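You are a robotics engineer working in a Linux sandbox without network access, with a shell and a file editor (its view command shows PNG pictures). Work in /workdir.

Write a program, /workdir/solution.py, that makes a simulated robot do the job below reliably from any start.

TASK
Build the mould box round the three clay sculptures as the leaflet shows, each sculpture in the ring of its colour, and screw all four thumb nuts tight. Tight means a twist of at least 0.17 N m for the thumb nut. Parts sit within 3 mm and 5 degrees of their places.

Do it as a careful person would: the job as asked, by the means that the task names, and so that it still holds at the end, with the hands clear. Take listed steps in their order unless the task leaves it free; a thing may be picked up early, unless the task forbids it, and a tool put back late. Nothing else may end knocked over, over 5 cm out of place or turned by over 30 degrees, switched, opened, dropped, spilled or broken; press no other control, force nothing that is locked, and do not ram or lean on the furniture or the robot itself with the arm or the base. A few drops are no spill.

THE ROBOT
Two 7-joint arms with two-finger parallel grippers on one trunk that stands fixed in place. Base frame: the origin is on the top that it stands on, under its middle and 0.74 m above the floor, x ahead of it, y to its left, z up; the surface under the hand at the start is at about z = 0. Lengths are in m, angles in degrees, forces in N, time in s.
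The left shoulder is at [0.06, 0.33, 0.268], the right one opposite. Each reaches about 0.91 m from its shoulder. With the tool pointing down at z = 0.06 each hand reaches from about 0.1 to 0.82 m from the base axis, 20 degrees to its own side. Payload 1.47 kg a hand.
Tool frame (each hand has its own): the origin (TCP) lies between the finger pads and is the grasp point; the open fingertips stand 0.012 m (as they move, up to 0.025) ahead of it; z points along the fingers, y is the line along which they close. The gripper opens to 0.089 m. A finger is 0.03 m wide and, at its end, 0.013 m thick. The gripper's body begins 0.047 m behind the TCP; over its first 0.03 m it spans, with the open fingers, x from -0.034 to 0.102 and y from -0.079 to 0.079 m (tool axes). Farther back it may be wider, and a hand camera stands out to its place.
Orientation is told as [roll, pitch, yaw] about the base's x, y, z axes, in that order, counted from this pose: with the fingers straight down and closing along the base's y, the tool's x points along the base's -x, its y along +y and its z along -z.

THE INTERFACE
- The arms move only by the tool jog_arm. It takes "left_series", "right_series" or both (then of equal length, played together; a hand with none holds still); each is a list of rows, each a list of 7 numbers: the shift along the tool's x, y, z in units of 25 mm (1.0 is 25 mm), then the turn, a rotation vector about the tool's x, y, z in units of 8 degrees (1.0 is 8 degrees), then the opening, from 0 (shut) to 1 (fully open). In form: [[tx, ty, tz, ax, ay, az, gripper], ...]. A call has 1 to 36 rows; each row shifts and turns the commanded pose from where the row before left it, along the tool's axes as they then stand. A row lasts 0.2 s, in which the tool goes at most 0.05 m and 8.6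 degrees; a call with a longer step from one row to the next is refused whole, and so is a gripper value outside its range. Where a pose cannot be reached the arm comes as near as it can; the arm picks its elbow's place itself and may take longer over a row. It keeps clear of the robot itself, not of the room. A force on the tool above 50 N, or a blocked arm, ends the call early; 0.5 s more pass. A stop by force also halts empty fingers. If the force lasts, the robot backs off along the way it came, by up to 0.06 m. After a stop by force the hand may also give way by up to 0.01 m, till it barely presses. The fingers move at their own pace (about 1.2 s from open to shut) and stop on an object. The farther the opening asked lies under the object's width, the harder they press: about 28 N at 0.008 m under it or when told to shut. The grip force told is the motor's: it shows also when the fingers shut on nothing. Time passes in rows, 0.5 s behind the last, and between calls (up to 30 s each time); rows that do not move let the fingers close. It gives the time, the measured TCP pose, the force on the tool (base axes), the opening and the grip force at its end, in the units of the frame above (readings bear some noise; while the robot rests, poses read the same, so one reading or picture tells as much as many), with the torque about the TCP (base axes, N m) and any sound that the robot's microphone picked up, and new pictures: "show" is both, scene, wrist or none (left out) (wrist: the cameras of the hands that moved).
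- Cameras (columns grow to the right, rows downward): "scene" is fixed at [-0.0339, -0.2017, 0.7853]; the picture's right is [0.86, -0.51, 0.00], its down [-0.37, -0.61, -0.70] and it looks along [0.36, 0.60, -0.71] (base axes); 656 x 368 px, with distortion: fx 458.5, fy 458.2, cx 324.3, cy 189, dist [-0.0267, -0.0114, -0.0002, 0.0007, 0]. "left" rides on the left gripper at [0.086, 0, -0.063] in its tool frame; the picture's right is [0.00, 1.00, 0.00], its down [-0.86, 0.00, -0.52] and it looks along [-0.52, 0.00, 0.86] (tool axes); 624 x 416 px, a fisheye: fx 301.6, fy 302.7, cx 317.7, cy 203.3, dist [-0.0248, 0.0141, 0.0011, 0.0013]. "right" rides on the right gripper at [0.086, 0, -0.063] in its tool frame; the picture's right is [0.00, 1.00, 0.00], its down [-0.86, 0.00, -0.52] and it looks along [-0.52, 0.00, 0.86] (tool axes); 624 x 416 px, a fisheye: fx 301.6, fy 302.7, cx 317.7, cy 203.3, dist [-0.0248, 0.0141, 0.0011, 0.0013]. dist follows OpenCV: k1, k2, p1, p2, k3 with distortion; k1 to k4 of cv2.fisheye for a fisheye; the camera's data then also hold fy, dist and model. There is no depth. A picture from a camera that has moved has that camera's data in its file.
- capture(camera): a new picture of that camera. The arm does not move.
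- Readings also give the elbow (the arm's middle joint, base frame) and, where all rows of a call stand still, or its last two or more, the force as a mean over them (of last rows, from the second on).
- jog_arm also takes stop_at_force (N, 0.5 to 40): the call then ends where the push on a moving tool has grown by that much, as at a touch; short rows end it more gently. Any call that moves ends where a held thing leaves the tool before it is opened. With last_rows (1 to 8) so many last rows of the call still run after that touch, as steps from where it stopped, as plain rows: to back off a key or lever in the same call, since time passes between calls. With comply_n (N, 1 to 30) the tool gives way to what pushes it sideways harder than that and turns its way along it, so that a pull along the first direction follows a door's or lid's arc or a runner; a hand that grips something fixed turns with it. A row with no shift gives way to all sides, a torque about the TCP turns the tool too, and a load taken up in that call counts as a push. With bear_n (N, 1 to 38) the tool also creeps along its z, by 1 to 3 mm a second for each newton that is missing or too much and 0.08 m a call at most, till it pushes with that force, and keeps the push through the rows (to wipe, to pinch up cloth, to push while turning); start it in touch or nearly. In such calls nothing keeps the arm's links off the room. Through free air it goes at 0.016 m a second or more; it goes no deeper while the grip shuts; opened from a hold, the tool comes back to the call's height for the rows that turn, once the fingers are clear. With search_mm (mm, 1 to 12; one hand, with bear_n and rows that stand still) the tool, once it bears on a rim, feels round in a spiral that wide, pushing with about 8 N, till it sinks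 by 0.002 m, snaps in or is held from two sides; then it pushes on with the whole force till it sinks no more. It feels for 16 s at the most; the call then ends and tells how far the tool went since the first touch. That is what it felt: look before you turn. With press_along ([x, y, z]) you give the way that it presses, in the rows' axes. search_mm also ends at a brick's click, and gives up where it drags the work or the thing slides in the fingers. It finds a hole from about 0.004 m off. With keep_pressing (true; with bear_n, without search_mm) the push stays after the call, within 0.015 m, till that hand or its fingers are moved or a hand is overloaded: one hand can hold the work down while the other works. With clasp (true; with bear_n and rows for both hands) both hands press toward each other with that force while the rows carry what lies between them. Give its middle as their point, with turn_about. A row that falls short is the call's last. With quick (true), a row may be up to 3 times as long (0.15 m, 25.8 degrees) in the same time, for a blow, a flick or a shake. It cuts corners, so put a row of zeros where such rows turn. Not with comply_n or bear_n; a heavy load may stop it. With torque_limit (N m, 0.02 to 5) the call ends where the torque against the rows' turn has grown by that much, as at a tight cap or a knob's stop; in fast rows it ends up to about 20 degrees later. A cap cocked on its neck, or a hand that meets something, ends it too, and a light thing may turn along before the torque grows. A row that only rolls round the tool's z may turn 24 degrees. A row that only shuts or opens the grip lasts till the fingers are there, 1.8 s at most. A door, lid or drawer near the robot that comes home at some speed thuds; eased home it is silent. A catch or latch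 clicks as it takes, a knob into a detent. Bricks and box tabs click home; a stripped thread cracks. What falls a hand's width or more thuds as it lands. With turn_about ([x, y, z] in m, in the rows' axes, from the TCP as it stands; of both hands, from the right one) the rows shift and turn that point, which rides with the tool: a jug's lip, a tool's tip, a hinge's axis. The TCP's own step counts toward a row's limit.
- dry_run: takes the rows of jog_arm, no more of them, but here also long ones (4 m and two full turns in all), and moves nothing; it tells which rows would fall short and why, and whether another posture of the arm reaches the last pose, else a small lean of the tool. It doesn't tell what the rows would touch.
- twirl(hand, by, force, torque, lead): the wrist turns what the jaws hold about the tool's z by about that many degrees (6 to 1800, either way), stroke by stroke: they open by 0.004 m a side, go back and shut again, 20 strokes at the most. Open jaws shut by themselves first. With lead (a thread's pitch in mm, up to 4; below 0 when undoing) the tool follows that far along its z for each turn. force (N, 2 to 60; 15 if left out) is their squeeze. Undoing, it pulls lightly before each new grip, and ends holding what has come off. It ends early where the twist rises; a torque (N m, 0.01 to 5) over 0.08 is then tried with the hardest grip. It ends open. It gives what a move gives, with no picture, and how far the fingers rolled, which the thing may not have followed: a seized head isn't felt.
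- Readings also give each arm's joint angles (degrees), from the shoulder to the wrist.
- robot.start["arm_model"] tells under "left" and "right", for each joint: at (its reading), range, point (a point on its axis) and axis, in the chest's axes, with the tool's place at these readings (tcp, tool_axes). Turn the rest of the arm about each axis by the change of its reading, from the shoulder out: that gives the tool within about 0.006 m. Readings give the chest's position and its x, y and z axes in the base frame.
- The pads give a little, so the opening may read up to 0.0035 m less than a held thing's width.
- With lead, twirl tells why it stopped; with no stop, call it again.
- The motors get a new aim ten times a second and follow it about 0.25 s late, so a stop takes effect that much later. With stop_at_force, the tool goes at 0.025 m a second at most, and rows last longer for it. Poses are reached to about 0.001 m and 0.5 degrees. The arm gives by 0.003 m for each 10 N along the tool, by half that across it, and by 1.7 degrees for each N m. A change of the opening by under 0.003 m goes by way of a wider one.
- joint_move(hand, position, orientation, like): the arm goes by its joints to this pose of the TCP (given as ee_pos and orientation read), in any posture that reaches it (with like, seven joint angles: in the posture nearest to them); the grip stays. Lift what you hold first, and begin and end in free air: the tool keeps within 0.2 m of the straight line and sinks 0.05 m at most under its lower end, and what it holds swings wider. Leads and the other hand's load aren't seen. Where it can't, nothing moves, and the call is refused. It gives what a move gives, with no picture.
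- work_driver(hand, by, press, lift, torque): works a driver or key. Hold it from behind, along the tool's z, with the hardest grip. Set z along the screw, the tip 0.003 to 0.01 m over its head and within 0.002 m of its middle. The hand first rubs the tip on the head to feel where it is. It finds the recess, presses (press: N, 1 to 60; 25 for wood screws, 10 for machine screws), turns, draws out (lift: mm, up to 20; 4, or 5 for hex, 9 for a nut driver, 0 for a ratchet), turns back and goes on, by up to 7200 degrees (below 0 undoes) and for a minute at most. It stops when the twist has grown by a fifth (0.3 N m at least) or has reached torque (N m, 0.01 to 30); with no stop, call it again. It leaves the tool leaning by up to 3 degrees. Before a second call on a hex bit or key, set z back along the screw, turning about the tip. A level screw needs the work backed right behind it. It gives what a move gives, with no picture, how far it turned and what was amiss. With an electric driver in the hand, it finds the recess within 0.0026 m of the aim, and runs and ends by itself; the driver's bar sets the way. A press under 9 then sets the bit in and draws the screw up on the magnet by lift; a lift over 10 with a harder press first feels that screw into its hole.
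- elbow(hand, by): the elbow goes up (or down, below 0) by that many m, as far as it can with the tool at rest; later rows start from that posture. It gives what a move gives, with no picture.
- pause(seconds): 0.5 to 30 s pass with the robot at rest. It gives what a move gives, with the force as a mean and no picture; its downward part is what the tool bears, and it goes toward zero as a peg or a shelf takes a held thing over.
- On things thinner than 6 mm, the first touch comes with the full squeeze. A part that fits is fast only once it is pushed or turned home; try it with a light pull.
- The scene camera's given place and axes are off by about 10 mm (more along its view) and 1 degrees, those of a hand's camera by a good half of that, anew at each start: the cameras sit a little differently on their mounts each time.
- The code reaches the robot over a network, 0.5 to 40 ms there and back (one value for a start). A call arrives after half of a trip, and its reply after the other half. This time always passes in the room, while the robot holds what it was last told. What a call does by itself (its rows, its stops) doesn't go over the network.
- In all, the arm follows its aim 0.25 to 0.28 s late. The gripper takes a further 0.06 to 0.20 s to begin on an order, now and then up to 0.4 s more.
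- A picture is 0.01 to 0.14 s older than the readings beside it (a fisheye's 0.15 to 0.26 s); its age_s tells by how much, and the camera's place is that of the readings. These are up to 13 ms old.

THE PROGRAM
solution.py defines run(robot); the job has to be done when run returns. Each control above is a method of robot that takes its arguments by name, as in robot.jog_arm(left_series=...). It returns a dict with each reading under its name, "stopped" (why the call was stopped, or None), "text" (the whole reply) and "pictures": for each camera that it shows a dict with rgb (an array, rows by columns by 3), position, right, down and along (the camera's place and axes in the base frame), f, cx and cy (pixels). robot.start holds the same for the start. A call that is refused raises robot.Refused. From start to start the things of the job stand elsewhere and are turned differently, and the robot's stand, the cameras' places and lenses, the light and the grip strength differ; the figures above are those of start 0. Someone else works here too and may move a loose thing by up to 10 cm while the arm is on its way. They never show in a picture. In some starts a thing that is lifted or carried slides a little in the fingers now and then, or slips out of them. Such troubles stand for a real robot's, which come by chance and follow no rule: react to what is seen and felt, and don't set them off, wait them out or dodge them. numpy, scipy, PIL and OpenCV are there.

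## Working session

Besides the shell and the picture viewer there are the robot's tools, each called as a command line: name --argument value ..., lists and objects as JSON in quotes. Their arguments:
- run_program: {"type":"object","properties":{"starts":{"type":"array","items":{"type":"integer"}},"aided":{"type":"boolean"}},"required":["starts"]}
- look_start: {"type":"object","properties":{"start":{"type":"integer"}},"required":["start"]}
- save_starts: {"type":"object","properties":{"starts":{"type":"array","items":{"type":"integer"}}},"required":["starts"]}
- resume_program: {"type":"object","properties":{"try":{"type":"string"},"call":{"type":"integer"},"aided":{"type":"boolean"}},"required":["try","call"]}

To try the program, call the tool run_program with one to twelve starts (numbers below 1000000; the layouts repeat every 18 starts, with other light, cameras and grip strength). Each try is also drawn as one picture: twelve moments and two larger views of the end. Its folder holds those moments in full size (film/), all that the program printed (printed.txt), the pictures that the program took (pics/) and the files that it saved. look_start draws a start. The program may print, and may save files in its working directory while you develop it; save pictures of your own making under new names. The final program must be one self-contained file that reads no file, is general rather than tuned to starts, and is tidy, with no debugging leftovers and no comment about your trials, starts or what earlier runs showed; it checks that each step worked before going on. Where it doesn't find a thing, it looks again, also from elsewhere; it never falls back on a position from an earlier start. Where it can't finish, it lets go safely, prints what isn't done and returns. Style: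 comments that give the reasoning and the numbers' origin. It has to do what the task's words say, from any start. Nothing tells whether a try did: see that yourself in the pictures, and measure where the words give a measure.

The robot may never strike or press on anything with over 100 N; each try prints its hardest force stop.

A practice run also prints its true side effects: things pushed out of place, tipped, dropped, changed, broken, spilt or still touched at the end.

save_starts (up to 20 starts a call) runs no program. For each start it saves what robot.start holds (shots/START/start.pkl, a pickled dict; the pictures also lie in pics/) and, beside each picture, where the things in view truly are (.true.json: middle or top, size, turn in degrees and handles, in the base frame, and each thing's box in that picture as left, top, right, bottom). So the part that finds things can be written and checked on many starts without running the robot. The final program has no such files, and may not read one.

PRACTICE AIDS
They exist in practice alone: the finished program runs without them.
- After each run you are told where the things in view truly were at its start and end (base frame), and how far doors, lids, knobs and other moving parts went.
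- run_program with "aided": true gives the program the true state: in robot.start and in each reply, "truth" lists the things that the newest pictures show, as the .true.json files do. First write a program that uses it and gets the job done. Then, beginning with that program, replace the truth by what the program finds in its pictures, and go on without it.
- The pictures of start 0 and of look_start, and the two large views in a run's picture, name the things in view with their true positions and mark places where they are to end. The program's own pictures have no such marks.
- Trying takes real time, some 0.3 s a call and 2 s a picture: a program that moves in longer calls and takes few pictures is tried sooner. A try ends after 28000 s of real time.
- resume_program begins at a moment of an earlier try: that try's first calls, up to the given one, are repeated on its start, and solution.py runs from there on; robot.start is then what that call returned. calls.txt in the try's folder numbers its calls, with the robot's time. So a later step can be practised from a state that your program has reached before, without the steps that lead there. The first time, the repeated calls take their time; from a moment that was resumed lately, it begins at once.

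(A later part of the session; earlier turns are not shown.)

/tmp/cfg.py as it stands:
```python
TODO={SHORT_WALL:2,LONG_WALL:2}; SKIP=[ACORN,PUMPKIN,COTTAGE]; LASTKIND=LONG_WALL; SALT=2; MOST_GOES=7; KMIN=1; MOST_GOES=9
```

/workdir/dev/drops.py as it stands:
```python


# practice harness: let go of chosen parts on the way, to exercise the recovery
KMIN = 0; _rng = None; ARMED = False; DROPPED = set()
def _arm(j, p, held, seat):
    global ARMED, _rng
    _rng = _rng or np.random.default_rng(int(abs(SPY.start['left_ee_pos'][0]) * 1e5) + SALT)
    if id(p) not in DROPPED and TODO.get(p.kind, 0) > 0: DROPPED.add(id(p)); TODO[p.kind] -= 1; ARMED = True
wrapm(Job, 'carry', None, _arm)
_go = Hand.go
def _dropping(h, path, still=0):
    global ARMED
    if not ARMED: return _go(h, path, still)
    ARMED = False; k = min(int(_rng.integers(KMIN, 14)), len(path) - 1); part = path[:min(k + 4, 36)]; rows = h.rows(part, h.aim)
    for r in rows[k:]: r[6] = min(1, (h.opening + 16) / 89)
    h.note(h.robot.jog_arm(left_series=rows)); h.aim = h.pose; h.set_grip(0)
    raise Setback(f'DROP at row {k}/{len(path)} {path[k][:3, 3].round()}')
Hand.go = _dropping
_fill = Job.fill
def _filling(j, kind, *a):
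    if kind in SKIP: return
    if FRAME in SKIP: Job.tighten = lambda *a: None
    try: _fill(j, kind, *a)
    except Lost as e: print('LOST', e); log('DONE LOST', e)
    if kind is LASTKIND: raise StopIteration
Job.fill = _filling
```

```bash
cd /workdir/dev; ls; wc -l src/*; cat mk.sh; cat cfg.sh; ls ../runs | tail -20
```

```text
ba1.py
ba2.py
ba3.py
ba4.py
cal1.pkl
cal2.pkl
cfg.sh
col.py
devlib.py
drops.py
e1.py
e1b.py
e2.py
e3.py
e4.py
e5.py
e6.py
e7.py
ed.py
ev.sh
ev2.sh
ev3.sh
geo.py
lib0.py
ln.sh
meas.py
mk.sh
mont.py
mounts.pkl
pf.py
pf2.py
pf3.py
pf4.py
pf5.py
recal.py
res.py
rs.sh
spy.py
src
src_015
src_020
src_023
src_033
t1.py
t10.py
t11.py
t12.py
t13.py
t14.py
t15.py
t16.py
t17.py
t18.py
t19.py
t2.py
t20.py
t21.py
t22.py
t23.py
t24.py
t3.py
t4.py
t5.py
t6.py
t7.py
t8.py
t9.py
vt.py
w.py
w2.py
w3.py
x1.py
x2.py
x3.py
x4.py
x5.py
   147 src/a_geom.py
   367 src/b_kit.py
   425 src/c_view.py
   306 src/d_hand.py
   178 src/e_plan.py
   211 src/f_scene.py
   587 src/g_job.py
  2221 total
#!/bin/bash
# mk.sh [dev files...] : no argument = clean build
cd /workdir/dev; cat src/[a-g]_*.py "$@" > ../solution.py; python3 -m py_compile ../solution.py
#!/bin/bash
# cfg.sh "TODO" "SKIP" LAST SALT [extra]
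cd /workdir/dev; echo "TODO={$1}; SKIP=[$2]; LASTKIND=$3; SALT=${4:-0}; MOST_GOES=7; $5" > /tmp/cfg.py; ./mk.sh spy.py drops.py /tmp/cfg.py
022_start5
023_start0
024_start0
025_start0
026_start2
027_start8
028_start25
028_start27
028_start35
030_start25
030_start26
031_start61
031_start64
031_start67
032_start61
033_start65
033_start69
033_start70
034_start72
034_start75
```

```bash
cd /workdir/dev; cat src/a*; cat src/b*
```

```text
import collections
import contextlib
import functools
import heapq
import itertools
import statistics
import typing

import cv2
import numpy as np
from scipy import fft, ndimage
from scipy.spatial.transform import Rotation

X, Y, Z = np.eye(3)


# ---------------------------------------------------------------- geometry

def turn(vector):
    """Rotation matrix of a rotation vector in degrees."""
    return cv2.Rodrigues(np.radians(np.asarray(vector, float)))[0]


def turn_vector(matrix):
    return Rotation.from_matrix(matrix).as_rotvec(degrees=True)


def pose(place=(0, 0, 0), yaw=0.0, axes=None):
    """4 x 4 pose from a place and either a yaw or a rotation matrix."""
    T = np.eye(4)
    T[:3, :3] = turn(yaw * Z) if axes is None else axes
    T[:3, 3] = place
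    return T


def inverse(T):
    return pose(-T[:3, :3].T @ T[:3, 3], axes=T[:3, :3].T)


def apply(T, points):
    return np.asarray(points, float) @ T[:3, :3].T + T[:3, 3]


def shifted(T, by):
    return pose(T[:3, 3] + by, axes=T[:3, :3])


def yaw_of(T):
    return np.degrees(np.arctan2(T[1, 0], T[0, 0]))


def wrap(angle, period=360):
    return (angle + period / 2) % period - period / 2


def norm(v):
    return np.sqrt(np.einsum("...i,...i", v, v))


def unit(v):
    return v / (norm(v)[..., None] + 1e-12)


def angle_between(a, b):
    return np.degrees(np.arccos(np.clip(unit(a) @ unit(b), -1, 1)))


def tilt_of(T):
    return angle_between(Z, T[:3, 2])


def pointing(axis):
    """The pose whose z is `axis` and whose x is level."""
    x = unit(np.cross(Z, axis) + 1e-6 * X)
    return pose(axes=np.c_[x, np.cross(axis, x), axis])


def directions(n):
    """n directions spread evenly over the sphere, by the golden angle."""
    z, a = np.linspace(1, -1, n), 2.39996 * np.arange(n)
    return np.c_[np.sqrt(1 - z * z) * np.cos(a), np.sqrt(1 - z * z) * np.sin(a), z]


def circle(radius, z, n=24, at=(0, 0)):
    a = np.linspace(0, 2 * np.pi, n, endpoint=False)
    return np.c_[at[0] + radius * np.cos(a), at[1] + radius * np.sin(a), np.full(n, z)]


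def lathe(profile, n=24):
    """Points of a round body from its (radius, height) pairs."""
    return np.vstack([circle(r, z, n) for r, z in profile])


def corners(box, inset=(0, 0, 0)):
    """The eight corners of a box given as (low corner, high corner)."""
    return np.array(list(itertools.product(*zip(np.add(box[0], inset), np.subtract(box[1], inset)))), float)


def along_loop(loop, spacing, shares=None):
    """Points about `spacing` apart on a closed polygon, with its direction at
    each. The sides get them by their lengths, or by the given shares."""
    sides = np.roll(loop, -1, axis=0) - loop
    shares = norm(sides) if shares is None else shares
    ends = np.cumsum(shares)
    n = int(np.clip(norm(sides).sum() / spacing, 24, 240))
    s = (np.arange(n) + 0.5) * ends[-1] / n
    i = np.searchsorted(ends, s)
    return loop[i] + sides[i] * (1 - (ends[i] - s) / shares[i])[:, None], unit(sides[i])


def silhouette(points, eye, spacing):
    """Outline of the convex body round `points` as seen from `eye`: points on
    it, and at each the outward direction square to the line of sight."""
    ahead = unit(points.mean(0) - eye)
    side = unit(np.cross(ahead, [0.31, 0.87, 0.38]))
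    rays = points - eye
    flat = np.c_[rays @ side, rays @ np.cross(ahead, side)] / (rays @ ahead)[:, None]
    hull = cv2.convexHull(np.float32(flat * 1000), returnPoints=False).ravel()
    # Short sides get more than their share: the ends of a wall seen edge-on matter most.
    on, way = along_loop(points[hull], spacing, np.sqrt(norm(np.roll(flat[hull], -1, axis=0) - flat[hull])))
    out = unit(np.cross(way, on - eye))
    return on, out * np.sign(np.sum(out * (on - points.mean(0))))


def crosses(box, start, ends, margin=0.0):
    """Which of the segments from `start` to `ends` pass through the box."""
    way = ends - start
    way = np.where(np.abs(way) < 1e-9, 1e-9, way)
    a = (np.array(box[0]) - margin - start) / way
    b = (np.array(box[1]) + margin - start) / way
    enter, leave = np.minimum(a, b).max(-1), np.maximum(a, b).min(-1)
    return (enter < leave) & (enter < 1) & (leave > 0)


def box_surface(box, spacing=2.5):
    low, high = np.array(box, float)
    lines = [np.linspace(a, b, int((b - a) / spacing) + 2) for a, b in zip(low, high)]
    grid = np.stack(np.meshgrid(*lines), -1).reshape(-1, 3)
    return grid[((grid == low) | (grid == high)).any(1)]


def lathe_surface(profile, spacing=2.5):
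    """Points all over a round body, with its two ends closed."""
    line = np.array([(0, profile[0][1]), *profile, (0, profile[-1][1])], float)
    fine = [a + (b - a) * t for a, b in zip(line, line[1:])
            for t in np.linspace(0, 1, int(norm(b - a) / spacing) + 2)]
    return np.vstack([circle(r, z, int(2 * np.pi * r / spacing) + 4) for r, z in fine])


# ---------------------------------------------------------------- the gripper

FULL_OPENING = 89.0
DOWN = np.diag([-1.0, 1.0, -1.0])      # tool axes at orientation zero
CAMERA_PLACE = np.array([86.0, 0, -63])
CAMERA_AXIS = unit(np.array([-0.52, 0, 0.86]))
# Boxes in the tool frame, measured from the side with the other hand's camera.
HAND_BODY = [((-27, -52, -150), (27, 52, -45)),         # motor housing
             ((-9, -85, -90), (9, 85, -44)),            # knuckles
             ((-58, -18, -120), (-27, 18, -75))]        # box on its back
HAND_CAMERA = ((27, -16, -125), (108, 16, -58))


def fingertip(opening):
    """How far the fingertips stand ahead of the TCP. They swing on 55 mm links,
    from 12 mm when open to 24.3 mm when shut."""
    return np.sqrt(55 ** 2 - (opening / 2 - 9) ** 2) - 30


def finger_boxes(opening, width=None):
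    """Fingers and their links; with `width`, all they sweep in closing on it."""
    width = opening if width is None else width
    tip, boxes = fingertip(width), []
    for x, outer, z0, z1 in ((15.5, 14, tip - 50, tip), (14, 33, tip - 78, tip - 46)):
        boxes.append(((-x, width / 2, z0), (x, opening / 2 + outer, z1)))
        boxes.append(((-x, -opening / 2 - outer, z0), (x, -width / 2, z1)))
    return boxes


@functools.lru_cache(maxsize=None)
def finger_points(opening, width):
    return np.vstack([box_surface(box, 5) for box in finger_boxes(opening, width)])


HAND_CORNERS = np.vstack([corners(box) for box in HAND_BODY + [HAND_CAMERA]])
HAND_POINTS = np.vstack([box_surface(box, 11) for box in HAND_BODY + [HAND_CAMERA]]
                        + [lathe_surface([(48, -290), (48, -150)], 16)])


# ---------------------------------------------------------------- the kit
# Sizes are the kit's own, measured with the calibrated hand camera. Each part's
# origin is the middle of its underside.

PLATE_TOP = 14.0
ROD_TOP = 114.0
ROD_RADIUS = 2.5
# Each rod with the turn that points its post's two grooves along the walls.
RODS = {(-78, -52): 0, (78, -52): 90, (78, 52): 180, (-78, 52): -90}
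POST_TOP = PLATE_TOP + 80
FRAME_TOP = POST_TOP + 8
PEG_HEIGHT = 10.0
# Ring colour: its middle (where the peg is) and its radius.
RINGS = {"red": ((-38, 2), 23.35), "orange": ((16, -20), 15.33), "brown": ((42, 22), 15.33)}
RING_HEIGHT = 14.2
FUNNEL_HOLE, PIN_HOLE = (52, -26), (-52, 26)
STEM = 20.0                # funnel and pin reach this far below the frame's top
THREAD = 4.5               # height above the frame at which a nut meets the thread
PITCH = 0.8                # M5
SLOT = 15.0                # depth of the rack's slots


class Grasp(typing.NamedTuple):
    tool: np.ndarray           # the hand's pose in the part's frame
    width: float
    opening: float             # the gap that the fingers come with
    cost: float = 0
    dip: float = 0             # how far they may go on, though they brush what the part lies on
    slant: np.ndarray = None   # from `tool` to where they close, if that is to turn the part

    @property
    def entry(self):
        return self.tool if self.slant is None else self.tool @ self.slant


def pinches(middles, axes, width, reaches, play, cost=0.0, dip=0.0):
    """Grasps that close along `axes` on a part `width` thick at `middles`, from
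    every side, with the fingertips going `reaches` past that point. The first
    reach is the firmest; `play` is the gap left beside each finger."""
    grasps = []
    for middle, y, (rank, reach), angle in itertools.product(
            middles, axes, enumerate(reaches), np.arange(0, 360, 7.5)):
        z = turn(angle * y) @ (X if abs(y[2]) > 0.5 else -Z)
        tool = pose(middle + (reach - fingertip(width)) * z, axes=np.c_[np.cross(y, z), y, z])
        grasps.append(Grasp(tool, width, min(width + 2 * play, FULL_OPENING), cost + rank, dip))
    return grasps


def round_pinches(height, width, reaches, play=8, cost=0.0):
    return pinches([(0, 0, height)], circle(1, 0, 24), width, reaches, play, cost)


def side_grip(middle, y, z, width):
    """A grasp that comes along z and closes along y, for the level right hand."""
    tool = pose(middle + (12 - fingertip(width)) * z, axes=np.c_[np.cross(y, z), y, z])
    return Grasp(tool, width, width + 20)


def half_turn(axis, height):
    """The pose that turns a part over about a level axis at this height."""
    return pose((0, 0, 2 * height), axes=turn(180 * unit(axis)))


def edge(points, way, eye):
    """Points of an edge running along `way`, and the direction across it."""
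    return points, unit(np.cross(way, points - eye))


def rim(at, radius, z, eye, n):
    return edge(circle(radius, z, n, at), np.cross(Z, circle(1, 0, n)), eye)


class Kind:
    """A sort of thing. `body` is the convex hull of what shows in its colour,
    a little inset for bevelled edges; `surface` is all of it, and `blocks` are
    boxes that hide what lies behind it."""

    same = [np.eye(4)]         # turns that leave it just as it was
    alike = [np.eye(4)]        # turns that leave only its outline as it was
    period = 360               # turn about its own z after which the outline repeats
    tilts = {}
    side_grip, flop = None, 90     # how the right hand takes it, and the roll that rights it when fallen

    def __init__(self, name, colour, body, surface, grasps=(), blocks=None):
        self.name, self.colour, self.body, self.surface = name, colour, body, surface
        self.grasps = grasps
        self.blocks = blocks or [(surface.min(0), surface.max(0))]
        self.middle = (body.min(0) + body.max(0)) / 2
        self.size = norm(np.ptp(surface, axis=0))

    def grasps_at(self, T):
        """The grasps for a part that stands or lies at T."""
        return self.grasps

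    def rough_grasps_at(self, T):
        """Further ones, good only for moving it aside."""
        return []

    def outline(self, eye, spacing):
        return silhouette(self.body, eye, spacing)

    def features(self, eye, spacing):
        """What a picture from `eye` should show, as (cue, points, across)."""
        return [(self.colour, *self.outline(eye, spacing))]


class RoundKind(Kind):
    """`profile` is the main part, as (radius, height); it shows the kind's colour
    between the heights `coloured`. `foot` and `stalk` are narrower parts at its ends.
    `tilts` has each tilt at which it comes to rest on a flat, and from how much
    further over it settles back there."""

    same = [pose(yaw=yaw) for yaw in range(0, 360, 15)]
    period = 0

    def __init__(self, name, colour, profile, grasps, tilts, coloured=(-1, 99), foot=(), stalk=(), bore=0):
        self.shape = np.array([*foot, *profile, *stalk])
        super().__init__(name, colour, lathe(profile), lathe_surface(self.shape), grasps)
        self.tilts, self.coloured, self.bore = tilts, coloured, bore
        self.ends = [(cue, lathe(end)) for cue, end in (("step", foot), ("stalk", stalk)) if end]

    def rough_grasps_at(self, T):
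        """Pinches from any side. Those with a corner of the pads let the hand
        lean further over a low part."""
        points, grasps = apply(T, self.surface), []
        middle = points.mean(0)
        depth = np.clip(middle[2] - points[:, 2].min() - 3, 3, 10)
        for y in circle(1, 0, 48):
            along = (points - middle) @ y
            centre = middle + (along.min() + along.max()) / 2 * y
            grasps += pinches([centre], [y], round(np.ptp(along)), [depth, 2], 5, 3)
        return [grasp._replace(tool=inverse(T) @ grasp.tool @ pose(x * X), cost=grasp.cost + abs(x) / 2)
                for grasp in grasps for x in (0, -9, 9)]

    def features(self, eye, spacing):
        on, out = self.outline(eye, spacing)
        plain = (on[:, 2] < self.coloured[0]) | (on[:, 2] > self.coloured[1])
        found = [(self.colour, on[~plain], out[~plain]), ("step", on[plain], out[plain])]
        # The stalk's colour blurs away when it is under four pixels (1.3 spacings) wide.
        found += [(cue, *silhouette(end, eye, spacing)) for cue, end in self.ends if cue != "stalk" or spacing < 3.8]
        for z, side in zip(self.shape[[0, -1], 1], (-1, 1)):
            if self.bore and side * unit(eye - z * Z)[2] > 0.5:
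                found.append(("step", *rim((0, 0), self.bore, z, eye, 12)))
        shown = [self.shows(points, eye) for _, points, _ in found]
        return [(cue, points[these], out[these]) for (cue, points, out), these in zip(found, shown)]

    def shows(self, points, eye):
        """Which of its own points the part does not hide."""
        rays = points[:, None] + unit(eye - points)[:, None] * np.arange(2, self.size, 2)[:, None]
        radius = np.interp(rays[..., 2], self.shape[:, 1], self.shape[:, 0], 0, 0)
        return (norm(rays[..., :2]) > radius - 0.5).all(1)


class PostKind(Kind):
    """A post has a groove, 5.4 wide and 5 deep, in its +x and its +y face."""

    same = [np.eye(4), half_turn(X + Y, 40)]
    alike = [pose(yaw=yaw) for yaw in (0, 90, 180, 270)]
    period = 90
    side_grip = side_grip((0, 0, 9), Y, X, 22)

    def __init__(self):
        box, axes = ((-11, -11, 0), (11, 11, 80)), [X, Y, -X, -Y]
        grasps = (pinches([(0, 0, 64)], axes, 22, [14, 8, 3], 7)
                  + pinches([(0, 0, z) for z in (48, 32, 16)], axes, 22, [8, 3], 7, 3))
        super().__init__("corner post", "dark", corners(box, (0.2, 0.2, 0.35)), box_surface(box), grasps)

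    def features(self, eye, spacing):
        found = super().features(eye, spacing)
        ends = [z for z, faces in ((0, eye[2] < -20), (80, eye[2] > 100)) if faces]
        for out, side in ((X, Y), (Y, X)):
            lips = [11 * out + s * side for s in (-2.7, 2.7)]
            if unit(eye - self.middle - 11 * out) @ out > 0.35:
                points = np.array([lip + z * Z for lip in lips for z in range(8, 80, 8)])
                found.append(("step", *edge(points, Z, eye)))
            for z in ends:
                flanks = np.array([lip - depth * out + z * Z for lip in lips for depth in (1.5, 2.5, 3.5)])
                floor = np.array([6 * out + s * side + z * Z for s in (-1.5, 0, 1.5)])
                found += [("step", *edge(flanks, out, eye)), ("step", *edge(floor, side, eye))]
        return found


class WallKind(Kind):
    """Walls are pinched by their faces; one that lies flat, across its edges."""

    same = [np.eye(4), pose(yaw=180), half_turn(X, 40), half_turn(Y, 40)]
    period = 180

    def __init__(self, name, colour, length):
        box, faces, end = ((-length / 2, -2.5, 0), (length / 2, 2.5, 80)), [Y, -Y], length / 2 - 14
        grasps = pinches([(0, 0, 70)], faces, 5, [12], 8)
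        grasps += pinches([(x, 0, z) for x in (-24, 24) for z in (70, 10)] + [(0, 0, 10)], faces, 5, [12], 8, 3)
        grasps += pinches([(x, 0, z) for x in (-end, end) for z in (66, 14)], faces, 5, [10], 8, 6)
        # The rounded fingertips ride up over an edge unless they have all of its 5 mm.
        grasps += pinches([(x, 0, 40) for x in (-end, 0, end)], [Z, -Z], 80, [-0.5], 8, 8, dip=3.3)
        super().__init__(name, colour, corners(box, (0.6, 0.08, 0.2)), box_surface(box), grasps)
        self.side_grip = side_grip((10 - length / 2, 0, 40), Y, X, 5)

    def grasps_at(self, T):
        """There is seldom room to lean the hand as far as a leaning wall, so
        that is also pinched with the pads more upright, and righted by them."""
        lean = 90 - min(angle_between(T[:3, 1], Z), angle_between(T[:3, 1], -Z))
        if not 10 < lean < 75:
            return self.grasps
        up, pivot = T[:3, 1] * np.sign(T[2, 1]), (fingertip(5) - 11) * Z
        grasps = list(self.grasps)
        for grasp, angle in itertools.product(self.grasps, (min(lean, 50), lean / 2)):
            axes = T[:3, :3] @ grasp.tool[:3, :3]
            if grasp.width == 5 and axes[2, 2] < 0:
                # The hand keeps to the open side; the finger behind the wall clears its top by 4 mm.
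                spin, slope = turn(angle * unit(np.cross(Z, up)) @ axes), np.tan(np.radians(angle))
                aside = (1 + 4 * slope) * np.sign(up @ axes[:, 1]) * Y
                grasps.append(grasp._replace(opening=15 + 28 * slope, cost=grasp.cost + angle / 8,
                                             slant=pose(pivot + spin @ (aside - pivot), axes=spin)))
        return grasps


class FrameKind(Kind):
    """The clamp frame also shows the edges of its window and of its holes."""

    alike = [np.eye(4), pose(yaw=180)]
    period = 180
    side_grip, flop = side_grip((0, -52, 4), Z, Y, 8), 180
    WINDOW = np.array([(-66, -40), (-66, 14), (-40, 14), (-40, 40),
                       (66, 40), (66, -14), (38, -14), (38, -40)], float)
    HOLES = {FUNNEL_HOLE: 6.0, PIN_HOLE: 3.5, **{rod: 3.3 for rod in RODS}}

    def __init__(self):
        bars = [((-90, -64, 0), (90, -40, 8)), ((-90, 40, 0), (90, 64, 8)),
                ((-90, -40, 0), (-66, 40, 8)), ((66, -40, 0), (90, 40, 8)),
                ((-66, 14, 0), (-40, 40, 8)), ((38, -40, 0), (66, -14, 8))]
        grasps = pinches([(0, 52, 4), (0, -52, 4)], [Y, -Y], 24, [6, 2], 9)
        grasps += pinches([(78, 13, 4), (-78, -13, 4)], [X, -X], 24, [6, 2], 9, 5)
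        super().__init__("clamp frame", "pink", corners(((-90, -64, 0), (90, 64, 8))),
                         np.vstack([box_surface(bar) for bar in bars]), grasps, bars)

    def outline(self, eye, spacing):
        outer, outer_out = silhouette(self.body, eye, spacing)
        on, way = along_loop(np.c_[self.WINDOW, np.zeros(8)], spacing)
        out = np.cross(way, Z)
        # A window side that faces the eye ends at its far edge, others at the near one.
        on[:, 2] = 8 * ((np.sum(out * (eye - on), axis=1) > 0) != (eye[2] > 4))
        return np.vstack([outer, on]), np.vstack([outer_out, out])

    def features(self, eye, spacing):
        return super().features(eye, spacing) + [
            ("step", *rim(at, radius, 8 * (eye[2] > 4), eye, 8 if at in RODS else 32))
            for at, radius in self.HOLES.items()]


class BaseKind(Kind):
    """The base shows its plate's upper edge, the rods and the rings."""

    alike = [np.eye(4), pose(yaw=180)]
    period = 180
    EDGE = np.array([(-1, -1, 0), (1, -1, 0), (1, 1, 0), (-1, 1, 0)]) * (103, 76.85, 0)

    def __init__(self):
        plate = ((-103, -77, 0), (103, 77, PLATE_TOP))
        rods = [((x - 2.5, y - 2.5, PLATE_TOP), (x + 2.5, y + 2.5, ROD_TOP)) for x, y in RODS]
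        pegs = [((x - 3, y - 3, PLATE_TOP), (x + 3, y + 3, PLATE_TOP + PEG_HEIGHT))
                for (x, y), _ in RINGS.values()]
        super().__init__("base", "steel", corners(plate),
                         np.vstack([box_surface(box) for box in [plate] + rods + pegs]), blocks=[plate])

    def outline(self, eye, spacing):
        on, way = along_loop(self.EDGE, spacing)
        out = np.cross(way, Z)
        # The edge is chamfered, so it shows lower on the sides that face away.
        on[:, 2] = PLATE_TOP - np.where(np.sum(out * (eye - on), axis=1) > 0, 0.25, 1.2)
        return on, out

    def features(self, eye, spacing):
        on, out = self.outline(eye, spacing)
        rods = np.array([(x, y, z) for x, y in RODS for z in np.arange(ROD_TOP - 2, 25, -4)])
        return ([("step", *edge(on, np.cross(Z, out), eye)), ("rod", *edge(rods, Z, eye))]
                + [("ring", *rim(at, radius, RING_HEIGHT, eye, 32)) for at, radius in RINGS.values()])


class StandKind(Kind):
    """A wooden stand. It is found by the parts that it `holds`, as (kind, pose),
    and followed by the far edges of its first box."""

    def __init__(self, name, boxes, holds):
        surface = np.vstack([box_surface(box) for box in boxes])
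        super().__init__(name, None, surface, surface, blocks=boxes)
        self.holds = holds

    def features(self, eye, spacing):
        top = corners(self.blocks[0])[[1, 5, 7, 3]]
        on, way = along_loop(top, spacing)
        far = np.sum(np.cross(way, Z) * (eye - on), axis=1) < 0
        return [("step", *edge(on[far], way[far], eye))]


BASE, FRAME, POST = BaseKind(), FrameKind(), PostKind()
SHORT_WALL = WallKind("short wall", "amber", 91)
LONG_WALL = WallKind("long wall", "blue", 143)
ACORN = RoundKind("acorn", "tan",
                  [(10.5, 0.5), (13.2, 4.5), (13.8, 11), (13.1, 17), (12.4, 22), (10.5, 27), (8.4, 31.2),
                   (4.4, 35), (0.5, 37.7)], round_pinches(12, 27.5, [9, 6, 3]), {0: 15, 97: 30}, coloured=(15, 99))
PUMPKIN = RoundKind("pumpkin", "orange",
                    [(9.5, 0.4), (13.4, 4), (15.9, 8), (16.7, 14), (15.1, 20), (11.4, 24), (8, 25.2)],
                    round_pinches(14, 33.5, [10, 7, 4]), {0: 24, 90: 15, 136: 0}, stalk=[(2.6, 26.2), (2.5, 33)])
COTTAGE = RoundKind("cottage", "red", [(26.1, 31.4), (25.7, 36), (24.1, 42), (19, 48), (9, 55)],
                    round_pinches(33, 51, [13, 8]), {0: 24, 80: 20, 180: 0}, foot=[(20, 0), (20.5, 8), (19, 20), (16, 31)])
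NUT = RoundKind("thumb nut", "yellow", [(11.8, 4.7), (12, 6), (12, 12.6), (11.5, 14)],
                round_pinches(9.5, 24.5, [7.5, 4.5, 2], 7) + round_pinches(6.5, 24.5, [2.5], 7, 4),
                {0: 30, 42: 15, 90: 15, 180: 0}, foot=[(6.5, 0), (6.5, 4.6)], bore=2.4)
FUNNEL = RoundKind("funnel", "yellow", [(7.9, 18.8), (13, 31), (17.8, 41.2), (18.2, 48), (18.4, 54.1)],
                   round_pinches(50, 39, [11, 6]) + round_pinches(5, 10.6, [4], 8, 6),
                   {76: 30, 180: 0}, foot=[(5.3, 0), (5.3, 18.7)])
PIN = RoundKind("depth pin", "green", [(6.8, 20), (7.7, 21.5), (7.8, 36), (6.2, 38.1)],
                round_pinches(29, 16, [8, 4, 1]), {90: 30, 180: 0}, coloured=(0, 37), foot=[(2, 0), (2.9, 1.2), (2.9, 19.9)])

TRAY = StandKind("tray", [((-100, -90, 0), (100, 90, 8)), ((-50, -80, 8), (-20, -50, 30)), ((32, -78, 8), (58, -52, 30))],
                 [(POST, pose((x, 65, 8))) for x in (-78, -26, 26, 78)]
                 + [(NUT, pose((x, 2, 8))) for x in (-84, -27, 30, 87)]
                 + [(FUNNEL, pose((-34.5, -64.5, 12))), (PIN, pose((45.5, -64.5, 12)))])
RACK = StandKind("rack", [((-84.8, -78.2, 0), (84.8, 78.2, 20))],
                 [(kind, pose((0, y, 5))) for kind, y in
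                  ((SHORT_WALL, -63), (SHORT_WALL, -21), (LONG_WALL, 21), (LONG_WALL, 63))])
TRESTLE = StandKind("trestle", [((-34, -66, 0), (-22, 66, 14)), ((22, -66, 0), (34, 66, 14))],
                    [(FRAME, pose((0, 0, 14)))])
# The robot's own: one under each shoulder and one under the scene camera.
COLUMN = Kind("column", None, *[lathe_surface([(72, 340)], 1.5)] * 2, blocks=[((-60, -60, 0), (60, 60, 340))])
```

```bash
cd /workdir/dev; cat src/c*
```

```text
# ---------------------------------------------------------------- pictures

def ramp(value, low, high):
    return np.clip((value - low) / (high - low), 0, 1)


# How much a pixel is of each colour, from a = log(R/G), b = log(B/G) and
# v = log(R), all relative to the table top. The limits lie midway between each
# part and what it may be seen against (table 0, 0; wood 0.16, -0.25).
COLOURS = {
    "steel": lambda a, b, v: ramp(b - a, 0.035, 0.085) * ramp(b - a, 0.3, 0.2) * ramp(v, -1.1, -0.8),
    "pink": lambda a, b, v: ramp(a, 0.2, 0.42) * ramp(b, 0.1, 0.24),
    "red": lambda a, b, v: ramp(a, 0.3, 0.6) * ramp(b, -0.4, -0.2) * ramp(b, 0.25, 0.1),
    "orange": lambda a, b, v: ramp(a, 0.3, 0.46) * ramp(b, -0.2, -0.4),
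    "tan": lambda a, b, v: (ramp(a, 0.1, 0.2) * ramp(a, 0.46, 0.36)
                            * ramp(b, -0.22, -0.38) * ramp(b, -0.95, -0.7)),
    "amber": lambda a, b, v: ramp(a, 0.19, 0.32) * ramp(b, 0.1, 0.0) * ramp(b + a, -0.5, -0.25),
    "blue": lambda a, b, v: ramp(b - a, 0.17, 0.33) * ramp(b, 0.08, 0.18) * ramp(a, 0.0, -0.08),
    "green": lambda a, b, v: ramp(a, -0.2, -0.5) * ramp(b, -0.1, -0.3),
    "stalk": lambda a, b, v: ramp(a, 0.1, -0.12) * ramp(b, -0.08, -0.25),
    "yellow": lambda a, b, v: ramp(b, -0.5, -0.85) * ramp(a + 0.1 * b, 0.42, 0.3) * ramp(a, -0.1, 0.05),
    "dark": lambda a, b, v: ramp(v, -0.6, -1.0) * ramp(b - a, -0.3, -0.12) * ramp(b - a, 0.5, 0.3),
    "bare": lambda a, b, v: ramp(np.hypot(a, b), 0.11, 0.07) * ramp(v, -0.6, -0.4),
}


class View:
    """One picture of a hand camera, with the hand as it stood."""

    def __init__(self, picture, mount, tool, opening):
        self.rgb = picture["rgb"].astype(np.float32)
        u, _, vt = np.linalg.svd(np.array([picture[k] for k in ("right", "down", "along")]).T)
        self.given = pose(np.array(picture["position"]) * 1000, axes=u @ vt)
        self.focal = np.array([picture["f"], picture["fy"]])
        self.centre = np.array([picture["cx"], picture["cy"]])
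        self.lens = np.array(picture["dist"])
        self.tool, self.opening = tool, opening
        self.remount(mount)
        self.maps = {}

    def remount(self, mount):
        """Applies the correction for how the camera really sits on the hand."""
        self.camera = self.given @ mount
        self.eye = self.camera[:3, 3]

    def project(self, points):
        q = (points - self.eye) @ self.camera[:3, :3]
        r = np.hypot(q[..., 0], q[..., 1]) + 1e-9
        t = np.arctan2(r, q[..., 2])
        t2, k = t * t, self.lens
        bent = t * (1 + t2 * (k[0] + t2 * (k[1] + t2 * (k[2] + t2 * k[3]))))
        return q[..., :2] * (bent / r)[..., None] * self.focal + self.centre

    def pixel_size(self, point):
        return norm(point - self.eye) / self.focal[0]

    @staticmethod
    def sample(image, uv):
        """Image values at any array of pixel places; 0 outside the picture."""
        flat = uv.reshape(-1, 2).astype(np.float32)
        padded = np.zeros((len(flat) // 1024 + 1, 1024, 2), np.float32)
        padded.reshape(-1, 2)[:len(flat)] = flat
        values = cv2.remap(image, padded, None, cv2.INTER_LINEAR)
        return values.reshape(-1, *image.shape[2:])[:len(flat)].reshape(uv.shape[:-1] + image.shape[2:])

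    def cover(self, mask, points, grow):
        """Blanks in `mask` what the convex body round the points covers."""
        hull = cv2.convexHull(np.int32(np.round(self.project(points))))
        cv2.fillConvexPoly(mask, hull, 0)
        cv2.polylines(mask, [hull], True, 0, 2 * grow + 1)

    def open(self):
        """1 where the picture shows the room, 0 at its rim and on the fingers."""
        mask = np.zeros(self.rgb.shape[:2], np.float32)
        # The fisheye's black corners begin 330 px from the middle.
        cv2.circle(mask, np.int32(self.centre).tolist(), 315, 1, -1)
        mask[:4] = mask[-4:] = mask[:, :4] = mask[:, -4:] = 0
        for box in finger_boxes(self.opening):
            self.cover(mask, apply(self.tool, box_surface(box, 10)), 2)
        return mask

    def clear(self, points, hiders=()):
        """Which points are in plain sight and not behind a (kind, pose) hider."""
        free = self.sample(self.open, self.project(points)) > 0.99
        # Stop 3 mm short, so that a thing is not hidden by what it rests on.
        ends = points + 3 * unit(self.eye - points)
        for kind, where in hiders:
            back = inverse(where)
            eye, own = apply(back, self.eye), apply(back, ends)
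            for box in kind.blocks:
                free &= ~crosses(box, eye, own, 1.0)
        return free

    def chroma(self):
        """a, b and v of COLOURS. The table's colour is the commonest pale one
        where the table must be; it lies near (0.02, -0.1) in every light."""
        logs = np.log(cv2.GaussianBlur(self.rgb, (0, 0), 0.6) + 1)
        spots = np.mgrid[0:520:8, -700:800:8, 0:1].reshape(3, -1).T.astype(float)
        seen = self.sample(logs, self.project(spots[self.clear(spots)]))
        tint = seen[:, ::2] - seen[:, 1:2]
        pale = (norm(tint - (0.02, -0.1)) < 0.17) & (seen[:, 1] > np.log(70))
        white, level = np.array([0.02, -0.1]), np.log(140)
        if pale.sum() > 30:
            tint, levels = tint[pale], seen[pale, 1]
            trial = tint[::len(tint) // 200 + 1]
            white = trial[(norm(trial[:, None] - tint) < 0.025).sum(1).argmax()]
            near = norm(tint - white) < 0.03
            white, level = tint[near].mean(0), np.median(levels[near])
        red, green, blue = np.moveaxis(logs, -1, 0)
        return red - green - white[0], blue - green - white[1], red - level - white[0]

    def colour(self, name):
        if name not in self.maps:
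            self.maps[name] = COLOURS[name](*self.chroma).astype(np.float32)
        return self.maps[name]

    def measure(self, cue, points, outward, reach):
        """Looks up to `reach` px to both sides of each point for its cue.
        Returns where it is, the direction looked along, and whether found."""
        uv = self.project(points)
        across = unit(self.project(points + 0.2 * outward) - uv)
        s = np.arange(-reach - 8, reach + 8.01, 0.5)
        line = uv[:, None] + s[:, None] * across[:, None]
        rgb = self.sample(self.rgb, line)
        rows, near = np.arange(len(uv)), np.abs(s) <= reach
        slope = np.gradient(rgb, axis=1)
        if cue == "ring":
            # A thin line that is darker than the steel in blue.
            blue = rgb[..., 2]
            beside = np.minimum(np.roll(blue, 7, 1), np.roll(blue, -7, 1))
            fine = 1 - blue / (beside + 1)
            score, least = fine, 0.1
        elif cue == "rod":
            # Two steps one rod's width apart, of whatever shade.
            half = (ROD_RADIUS / self.pixel_size(points) * 2)[:, None]
            index = np.arange(len(s), dtype=np.float32)
            steps = norm(slope).astype(np.float32)
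            sides = [self.sample(steps, np.stack(np.broadcast_arrays(index + h, rows[:, None]), -1))
                     for h in (-half, half)]
            score = fine = np.sqrt(sides[0] * sides[1])
            least = 2.0
        elif cue == "step":
            score = fine = norm(slope)
            least = 2.0
        else:
            share = self.sample(self.colour(cue), line)
            score = sum(np.roll(share, k, 1) - np.roll(share, -k, 1) for k in range(2, 6)) / 4
            least = 0.35
        best = np.argmax(np.where(near, score * (1 - 0.3 * np.abs(s) / reach), -9), axis=1)
        if cue in COLOURS:
            # The colour's limit is biased by blur; the steepest change is not.
            change = unit(rgb[rows, best + 5] - rgb[rows, best - 5])
            fine = np.sum(slope * change[:, None], axis=-1)
        fine = np.where(np.abs(s - s[best, None]) <= 2, fine, 0)
        weight = np.maximum(fine - 0.55 * fine.max(1, keepdims=True), 0) + 1e-9 * (s == s[best, None])
        offset = (weight * s).sum(1) / weight.sum(1)
        return uv + offset[:, None] * across, across, score[rows, best] > least


# ---------------------------------------------------------------- finding things
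# A group is a list of (kind, pose within the group) that moves as one.

# Spreads (mm along, degrees about the base's axes) that a fit may use.
ON_TABLE = (20, 20, 0, 0, 0, 20)
ANYHOW = (20, 20, 20, 20, 20, 20)

# `support` is the share of the visible points that agree with the pose.
Fit = collections.namedtuple("Fit", "pose support points")


def alone(kind):
    return [(kind, np.eye(4))]


def nudged(T, change, axes, pivot):
    """T shifted by change[:3] and turned by change[3:] about `pivot`, both in `axes`."""
    spin = turn(axes @ change[3:])
    return pose(pivot + axes @ change[:3] + spin @ (T[:3, 3] - pivot), axes=spin @ T[:3, :3])


class Sighting:
    """Where one picture shows the features of a group that is about at T."""

    def __init__(self, view, group, T, hiders, reach):
        placed = [(kind, T @ offset) for kind, offset in group]
        own, seen, across, by_colour = [np.zeros((0, 3))], [np.zeros((0, 2))], [np.zeros((0, 2))], []
        self.view, self.visible, self.coloured = view, 0, 0
        # Close up, the parts' own roughness (0.55 mm) is more than a pixel.
        self.grain = max(1, 0.55 / view.pixel_size(apply(T, group[0][0].middle)))
        for i, (kind, where) in enumerate(placed):
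            features = kind.features(apply(inverse(where), view.eye), 3 * view.pixel_size(where[:3, 3]))
            features = [feature for feature in features if len(feature[1])]
            if not features:
                continue
            cues = np.concatenate([[cue] * len(points) for cue, points, _ in features])
            points = apply(where, np.vstack([feature[1] for feature in features]))
            outward = np.vstack([feature[2] for feature in features]) @ where[:3, :3].T
            clear = view.clear(points, [*hiders, *placed[:i], *placed[i + 1:]])
            self.visible += clear.sum()
            for cue in np.unique(cues[clear]):
                these = clear & (cues == cue)
                uv, way, found = view.measure(cue, points[these], outward[these], reach * self.grain)
                own.append(apply(inverse(T), points[these][found]))
                seen.append(uv[found])
                across.append(way[found])
                by_colour += [cue in COLOURS] * found.sum()
                self.coloured += (cue in COLOURS) * these.sum()
        self.own, self.seen, self.across = map(np.concatenate, (own, seen, across))
        self.by_colour = np.array(by_colour, bool)
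        # The points of one thing share a bias of about 0.3 grains, so they count for 12 at most.
        self.weights = np.full(len(self.own), min(1, 12 * len(group) / (len(self.own) + 1e-9)))

    def misses(self, T):
        """How many grains each feature would be off with the group at T."""
        return np.sum((self.view.project(apply(T, self.own)) - self.seen) * self.across, axis=1) / self.grain


def robust_solve(misses, weights, x, spread, scale):
    """Gauss-Newton from x with Cauchy weights and a Gaussian prior round zero."""
    x, spread = np.array(x, float), np.array(spread, float)
    free = np.flatnonzero(spread)
    prior = 1 / spread[free] ** 2
    for _ in range(6 if len(free) else 0):
        r = misses(x)
        J = np.array([(misses(x + 0.01 * np.eye(len(x))[i]) - r) / 0.01 for i in free]).T
        w = weights / (1 + (r / scale) ** 2)
        x[free] -= np.linalg.solve(J.T @ (J * w[:, None]) + np.diag(prior), J.T @ (w * r) + prior * x[free])
    return x


def fit(views, group, T, hiders=(), spread=ON_TABLE, reaches=(6, 3, 2), about=None, change=(0,) * 6):
    """Moves the pose T until the group's features lie on what the pictures
    show. `about` is the frame in which the spreads hold, `change` a first guess."""
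    about = pose(apply(T, group[0][0].middle)) if about is None else about
    moved = functools.partial(nudged, T, axes=about[:3, :3], pivot=about[:3, 3])
    for reach in reaches:
        sightings = [Sighting(view, group, moved(np.array(change)), hiders, reach) for view in views]
        visible = sum(s.visible for s in sightings)
        if sum(len(s.own) for s in sightings) < 12:
            return Fit(T, 0.0, visible)

        def misses(change):
            return np.concatenate([s.misses(moved(change)) for s in sightings])

        change = robust_solve(misses, np.concatenate([s.weights for s in sightings]), change, spread, reach / 4)
    agree = [np.abs(s.misses(moved(change))) < 1.2 for s in sightings]
    # A wrong pose can look right from one side, so most pictures have to agree;
    # and there are steps of brightness everywhere, so the colours have to agree too.
    shares = [these.sum() / s.visible for these, s in zip(agree, sightings) if s.visible >= 20]
    coloured = sum(these[s.by_colour].sum() + 1 for these, s in zip(agree, sightings))
    support = min(sum(these.sum() for these in agree) / visible, statistics.median_low(shares or [1]),
                  coloured / sum(s.coloured + 1 for s in sightings) + 0.15)
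    return Fit(moved(change), support, visible)


def best_of(fits, doubt=lambda T: 0):
    """The best supported fit; one seen at only a few points counts for less."""
    return max(fits, key=lambda f: f.support * f.points / (f.points + 20) - doubt(f.pose),
               default=Fit(np.eye(4), 0.0, 0))


def calibrate(views, T):
    """Finds how the camera really sits on the hand, together with the base's
    pose, from pictures taken with the hand turned different ways."""
    def mount(x):
        return pose(x[:3], axes=turn(x[3:6]))

    def base(x):
        return nudged(T, np.r_[x[6:8], 0, 0, 0, x[8]], np.eye(3), T[:3, 3])

    def misses(x):
        for view in views:
            view.remount(mount(x))
        return np.concatenate([s.misses(base(x)) for s in sightings])

    # At first each picture is off in its own way, so each gets its own fit.
    group = alone(BASE)
    firsts = [fit([view], group, T, spread=(10, 10, 10, 1, 1, 3), reaches=(16, 10, 6, 3)) for view in views]
    sightings = [Sighting(view, group, first.pose, (), 2) for view, first in zip(views, firsts) if first.support > 0.5]
    if len(sightings) < 3:
        return np.eye(4), Fit(T, 0.0, 0)
    x = np.zeros(9)
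    for scale in (8, 1, 0.5):
        x = robust_solve(misses, 0.1, x, (8, 8, 8, 1, 1, 1, 20, 20, 10), scale)
        misses(x)
        sightings = [Sighting(view, group, base(x), (), 3) for view in views]
    return mount(x), fit(views, group, base(x), reaches=(2,))


class Table:
    """The pictures laid over a grid of the table, at any height."""

    CELL = 3.0
    SPOTS = np.moveaxis(np.mgrid[-105:645:CELL, -450:900:CELL, 0:1], 0, -1)[:, :, 0]

    def __init__(self, views):
        self.views = views

    def layer(self, colour, z, masks=None):
        """How much of the colour the pictures agree on at each spot. Only what
        really is at this height falls on the same spot in all of them."""
        total, count = 0, 0
        for view, mask in zip(self.views, masks or [view.open for view in self.views]):
            uv = view.project(self.SPOTS + z * Z)
            seen = view.sample(mask, uv)
            total, count = total + seen * view.sample(view.colour(colour), uv), count + seen
        return np.float32(total / np.maximum(count, min(2, len(self.views))))

    def search(self, group, most=4):
        """Upright poses at which each member's outline from above has its
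        colour inside and not outside, best first."""
        members = [(kind, offset) for kind, offset in group if kind.colour]
        marks = collections.defaultdict(list)
        for kind, offset in members:
            on, out = kind.outline(1e5 * Z, 3)
            key = kind.colour, round(np.median(apply(offset, on)[:, 2]))
            for gap, weight in ((-2.5, 1), (6, -0.8)):
                marks[key].append(np.c_[apply(offset, on + gap * out), np.full(len(on), weight / len(on))])
        layers = [(np.vstack(parts), fft.rfft2(self.layer(*key))) for key, parts in marks.items()]
        shape = self.SPOTS.shape[:2]
        best, best_yaw = np.zeros(shape), np.zeros(shape)
        for yaw in range(0, (group[0][0].period or 1) if len(group) == 1 else 360, 3):
            spectrum = 0
            for points, layer in layers:
                stencil = np.zeros(shape, np.float32)
                cells = np.round(apply(pose(yaw=yaw), points[:, :3])[:, :2] / self.CELL).astype(int)
                np.add.at(stencil, tuple(-cells.T), points[:, 3] / len(members))
                spectrum = spectrum + layer * fft.rfft2(stencil)
            score = fft.irfft2(spectrum, shape)
            best_yaw[score > best] = yaw
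            best = np.maximum(best, score)
        poses = []
        while len(poses) < most and best.max() > 0.15:
            cell = np.unravel_index(best.argmax(), shape)
            poses.append(pose(self.SPOTS[cell], best_yaw[cell]))
            best[norm(self.SPOTS - self.SPOTS[cell]) < 20] = 0
        return poses

    def lumps(self, kind, known):
        """Middles of the lumps of this kind's colour, at any height, that none
        of the `known` (kind, pose) accounts for."""
        masks = [view.open.copy() for view in self.views]
        for (view, mask), (other, where) in itertools.product(zip(self.views, masks), known):
            if other.colour == kind.colour:
                view.cover(mask, apply(where, other.surface[::9]), 2)
        heights = np.arange(2, 130, 4)
        solid = np.array([self.layer(kind.colour, z, masks) for z in heights]) > 0.45
        # Pictures in which something else is in the way have no say.
        level, row, column = np.nonzero(solid)
        points = self.SPOTS[row, column] + heights[level, None] * Z
        total, count = np.zeros(len(points)), np.zeros(len(points))
        for view, mask in zip(self.views, masks):
            uv = view.project(points)
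            seen = view.clear(points, known) * view.sample(mask, uv)
            total, count = total + seen * view.sample(view.colour(kind.colour), uv), count + seen
        solid[level, row, column] = total > 0.75 * np.maximum(count, 2)
        labels = ndimage.label(solid, np.ones((3, 3, 3)))[0][level, row, column]
        sizes = np.bincount(labels, minlength=1)
        return [points[labels == i].mean(0) for i in np.flatnonzero(sizes >= kind.size / 3) if i]


def outline_score(views, kind, T):
    """How well the outline has the kind's colour inside and another outside."""
    scores = []
    for view in views:
        on, out = kind.outline(apply(inverse(T), view.eye), kind.size / 10)
        inner, outer = (view.project(apply(T, on + gap * out)) for gap in (-2, 2 + kind.size / 30))
        colour = view.colour(kind.colour)
        match = view.sample(colour, inner) * (1 - 0.8 * view.sample(colour, outer))
        scores.append(match[view.sample(view.open, inner) > 0.99])
    scores = np.concatenate(scores)
    return scores.sum() / (len(scores) + 10)


def fits_anyhow(views, kind, middle, floor, known):
    """Likely poses of a part that lies anyhow round `middle`, on something about
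    `floor` high. Every attitude is tried, and the likeliest are fitted."""
    near = sorted(views, key=lambda view: -view.clear(middle + circle(15, 0), known).sum() / norm(view.eye - middle))

    def placed(T):
        """A trial in this attitude, and the same set down on the floor."""
        T = shifted(T, middle - apply(T, kind.middle))
        return T, shifted(T, (floor - apply(T, kind.surface[::5])[:, 2].min()) * Z)

    def likeliest(trials, count, spread):
        trials = sorted(trials, key=lambda T: -outline_score(near[:3], kind, T))[:count]
        fits = [fit(near[:4], alone(kind), T, known, spread, (12, 8, 5, 3)) for T in trials]
        return sorted(fits, key=lambda f: -f.support)

    trials = []
    for axis, yaw in itertools.product([*directions(60), *circle(1, 0, 18)], range(0, kind.period or 1, 15)):
        T, resting = placed(pointing(axis) @ pose(yaw=yaw))
        trials += [T, resting] if abs(resting[2, 3] - T[2, 3]) < 20 else [T]
    turns = [A @ B for A in kind.alike for B in (np.eye(4), half_turn(X, kind.middle[2]))]
    fits = [fit(views, alone(kind), f.pose @ A, known, ANYHOW, (4, 3, 2))
            for f in likeliest(trials, 16, ANYHOW)[:3] for A in turns]
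    for tilt in kind.tilts:
        yaws = range(0, 360 if tilt % 180 else 1, 20)
        best = likeliest([placed(pose(yaw=yaw) @ pose(axes=turn(tilt * X)))[1] for yaw in yaws], 18, ON_TABLE)[0]
        fits.append(fit(views, alone(kind), best.pose, known, ON_TABLE, (4, 3, 2)))
    return fits


def fit_held(view, kind, T, hiders):
    """Fits a part in the fingers that was at T. Between the pads it can only
    swing, or slide down; it is taken to have done so if that fits clearly better."""
    y = view.tool[:3, 1]
    x = unit(np.cross(y, Z))
    pads = pose(apply(view.tool, (fingertip(view.opening) - 9) * Z), axes=np.c_[x, y, np.cross(x, y)])
    group, loose = alone(kind), (1, 0.3, 8, 0.5, 10, 0.5)
    firm = fit([view], group, T, hiders, (0.7, 0.3, 0.7, 0.3, 0.3, 0.3), (4, 3, 2), pads)
    rough = [fit([view], group, T, hiders, loose, (8, 5), pads, (0, 0, -drop, 0, swing, 0))
             for drop in (0, 6, 14, 22) for swing in (0, -7, 7, -16, 16, -26, 26)]
    likely = rough[:1] + sorted(rough, key=lambda f: -f.support)[:3]
    slid = [fit([view], group, f.pose, hiders, loose, (3, 2), pads) for f in likely]

    def doubt(P):
        moved = norm(apply(P, kind.body) - apply(firm.pose, kind.body)).max()
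        return min(moved, 1) * 0.04 + min(moved, 25) * 0.003

    return best_of([firm, *slid], doubt)
```

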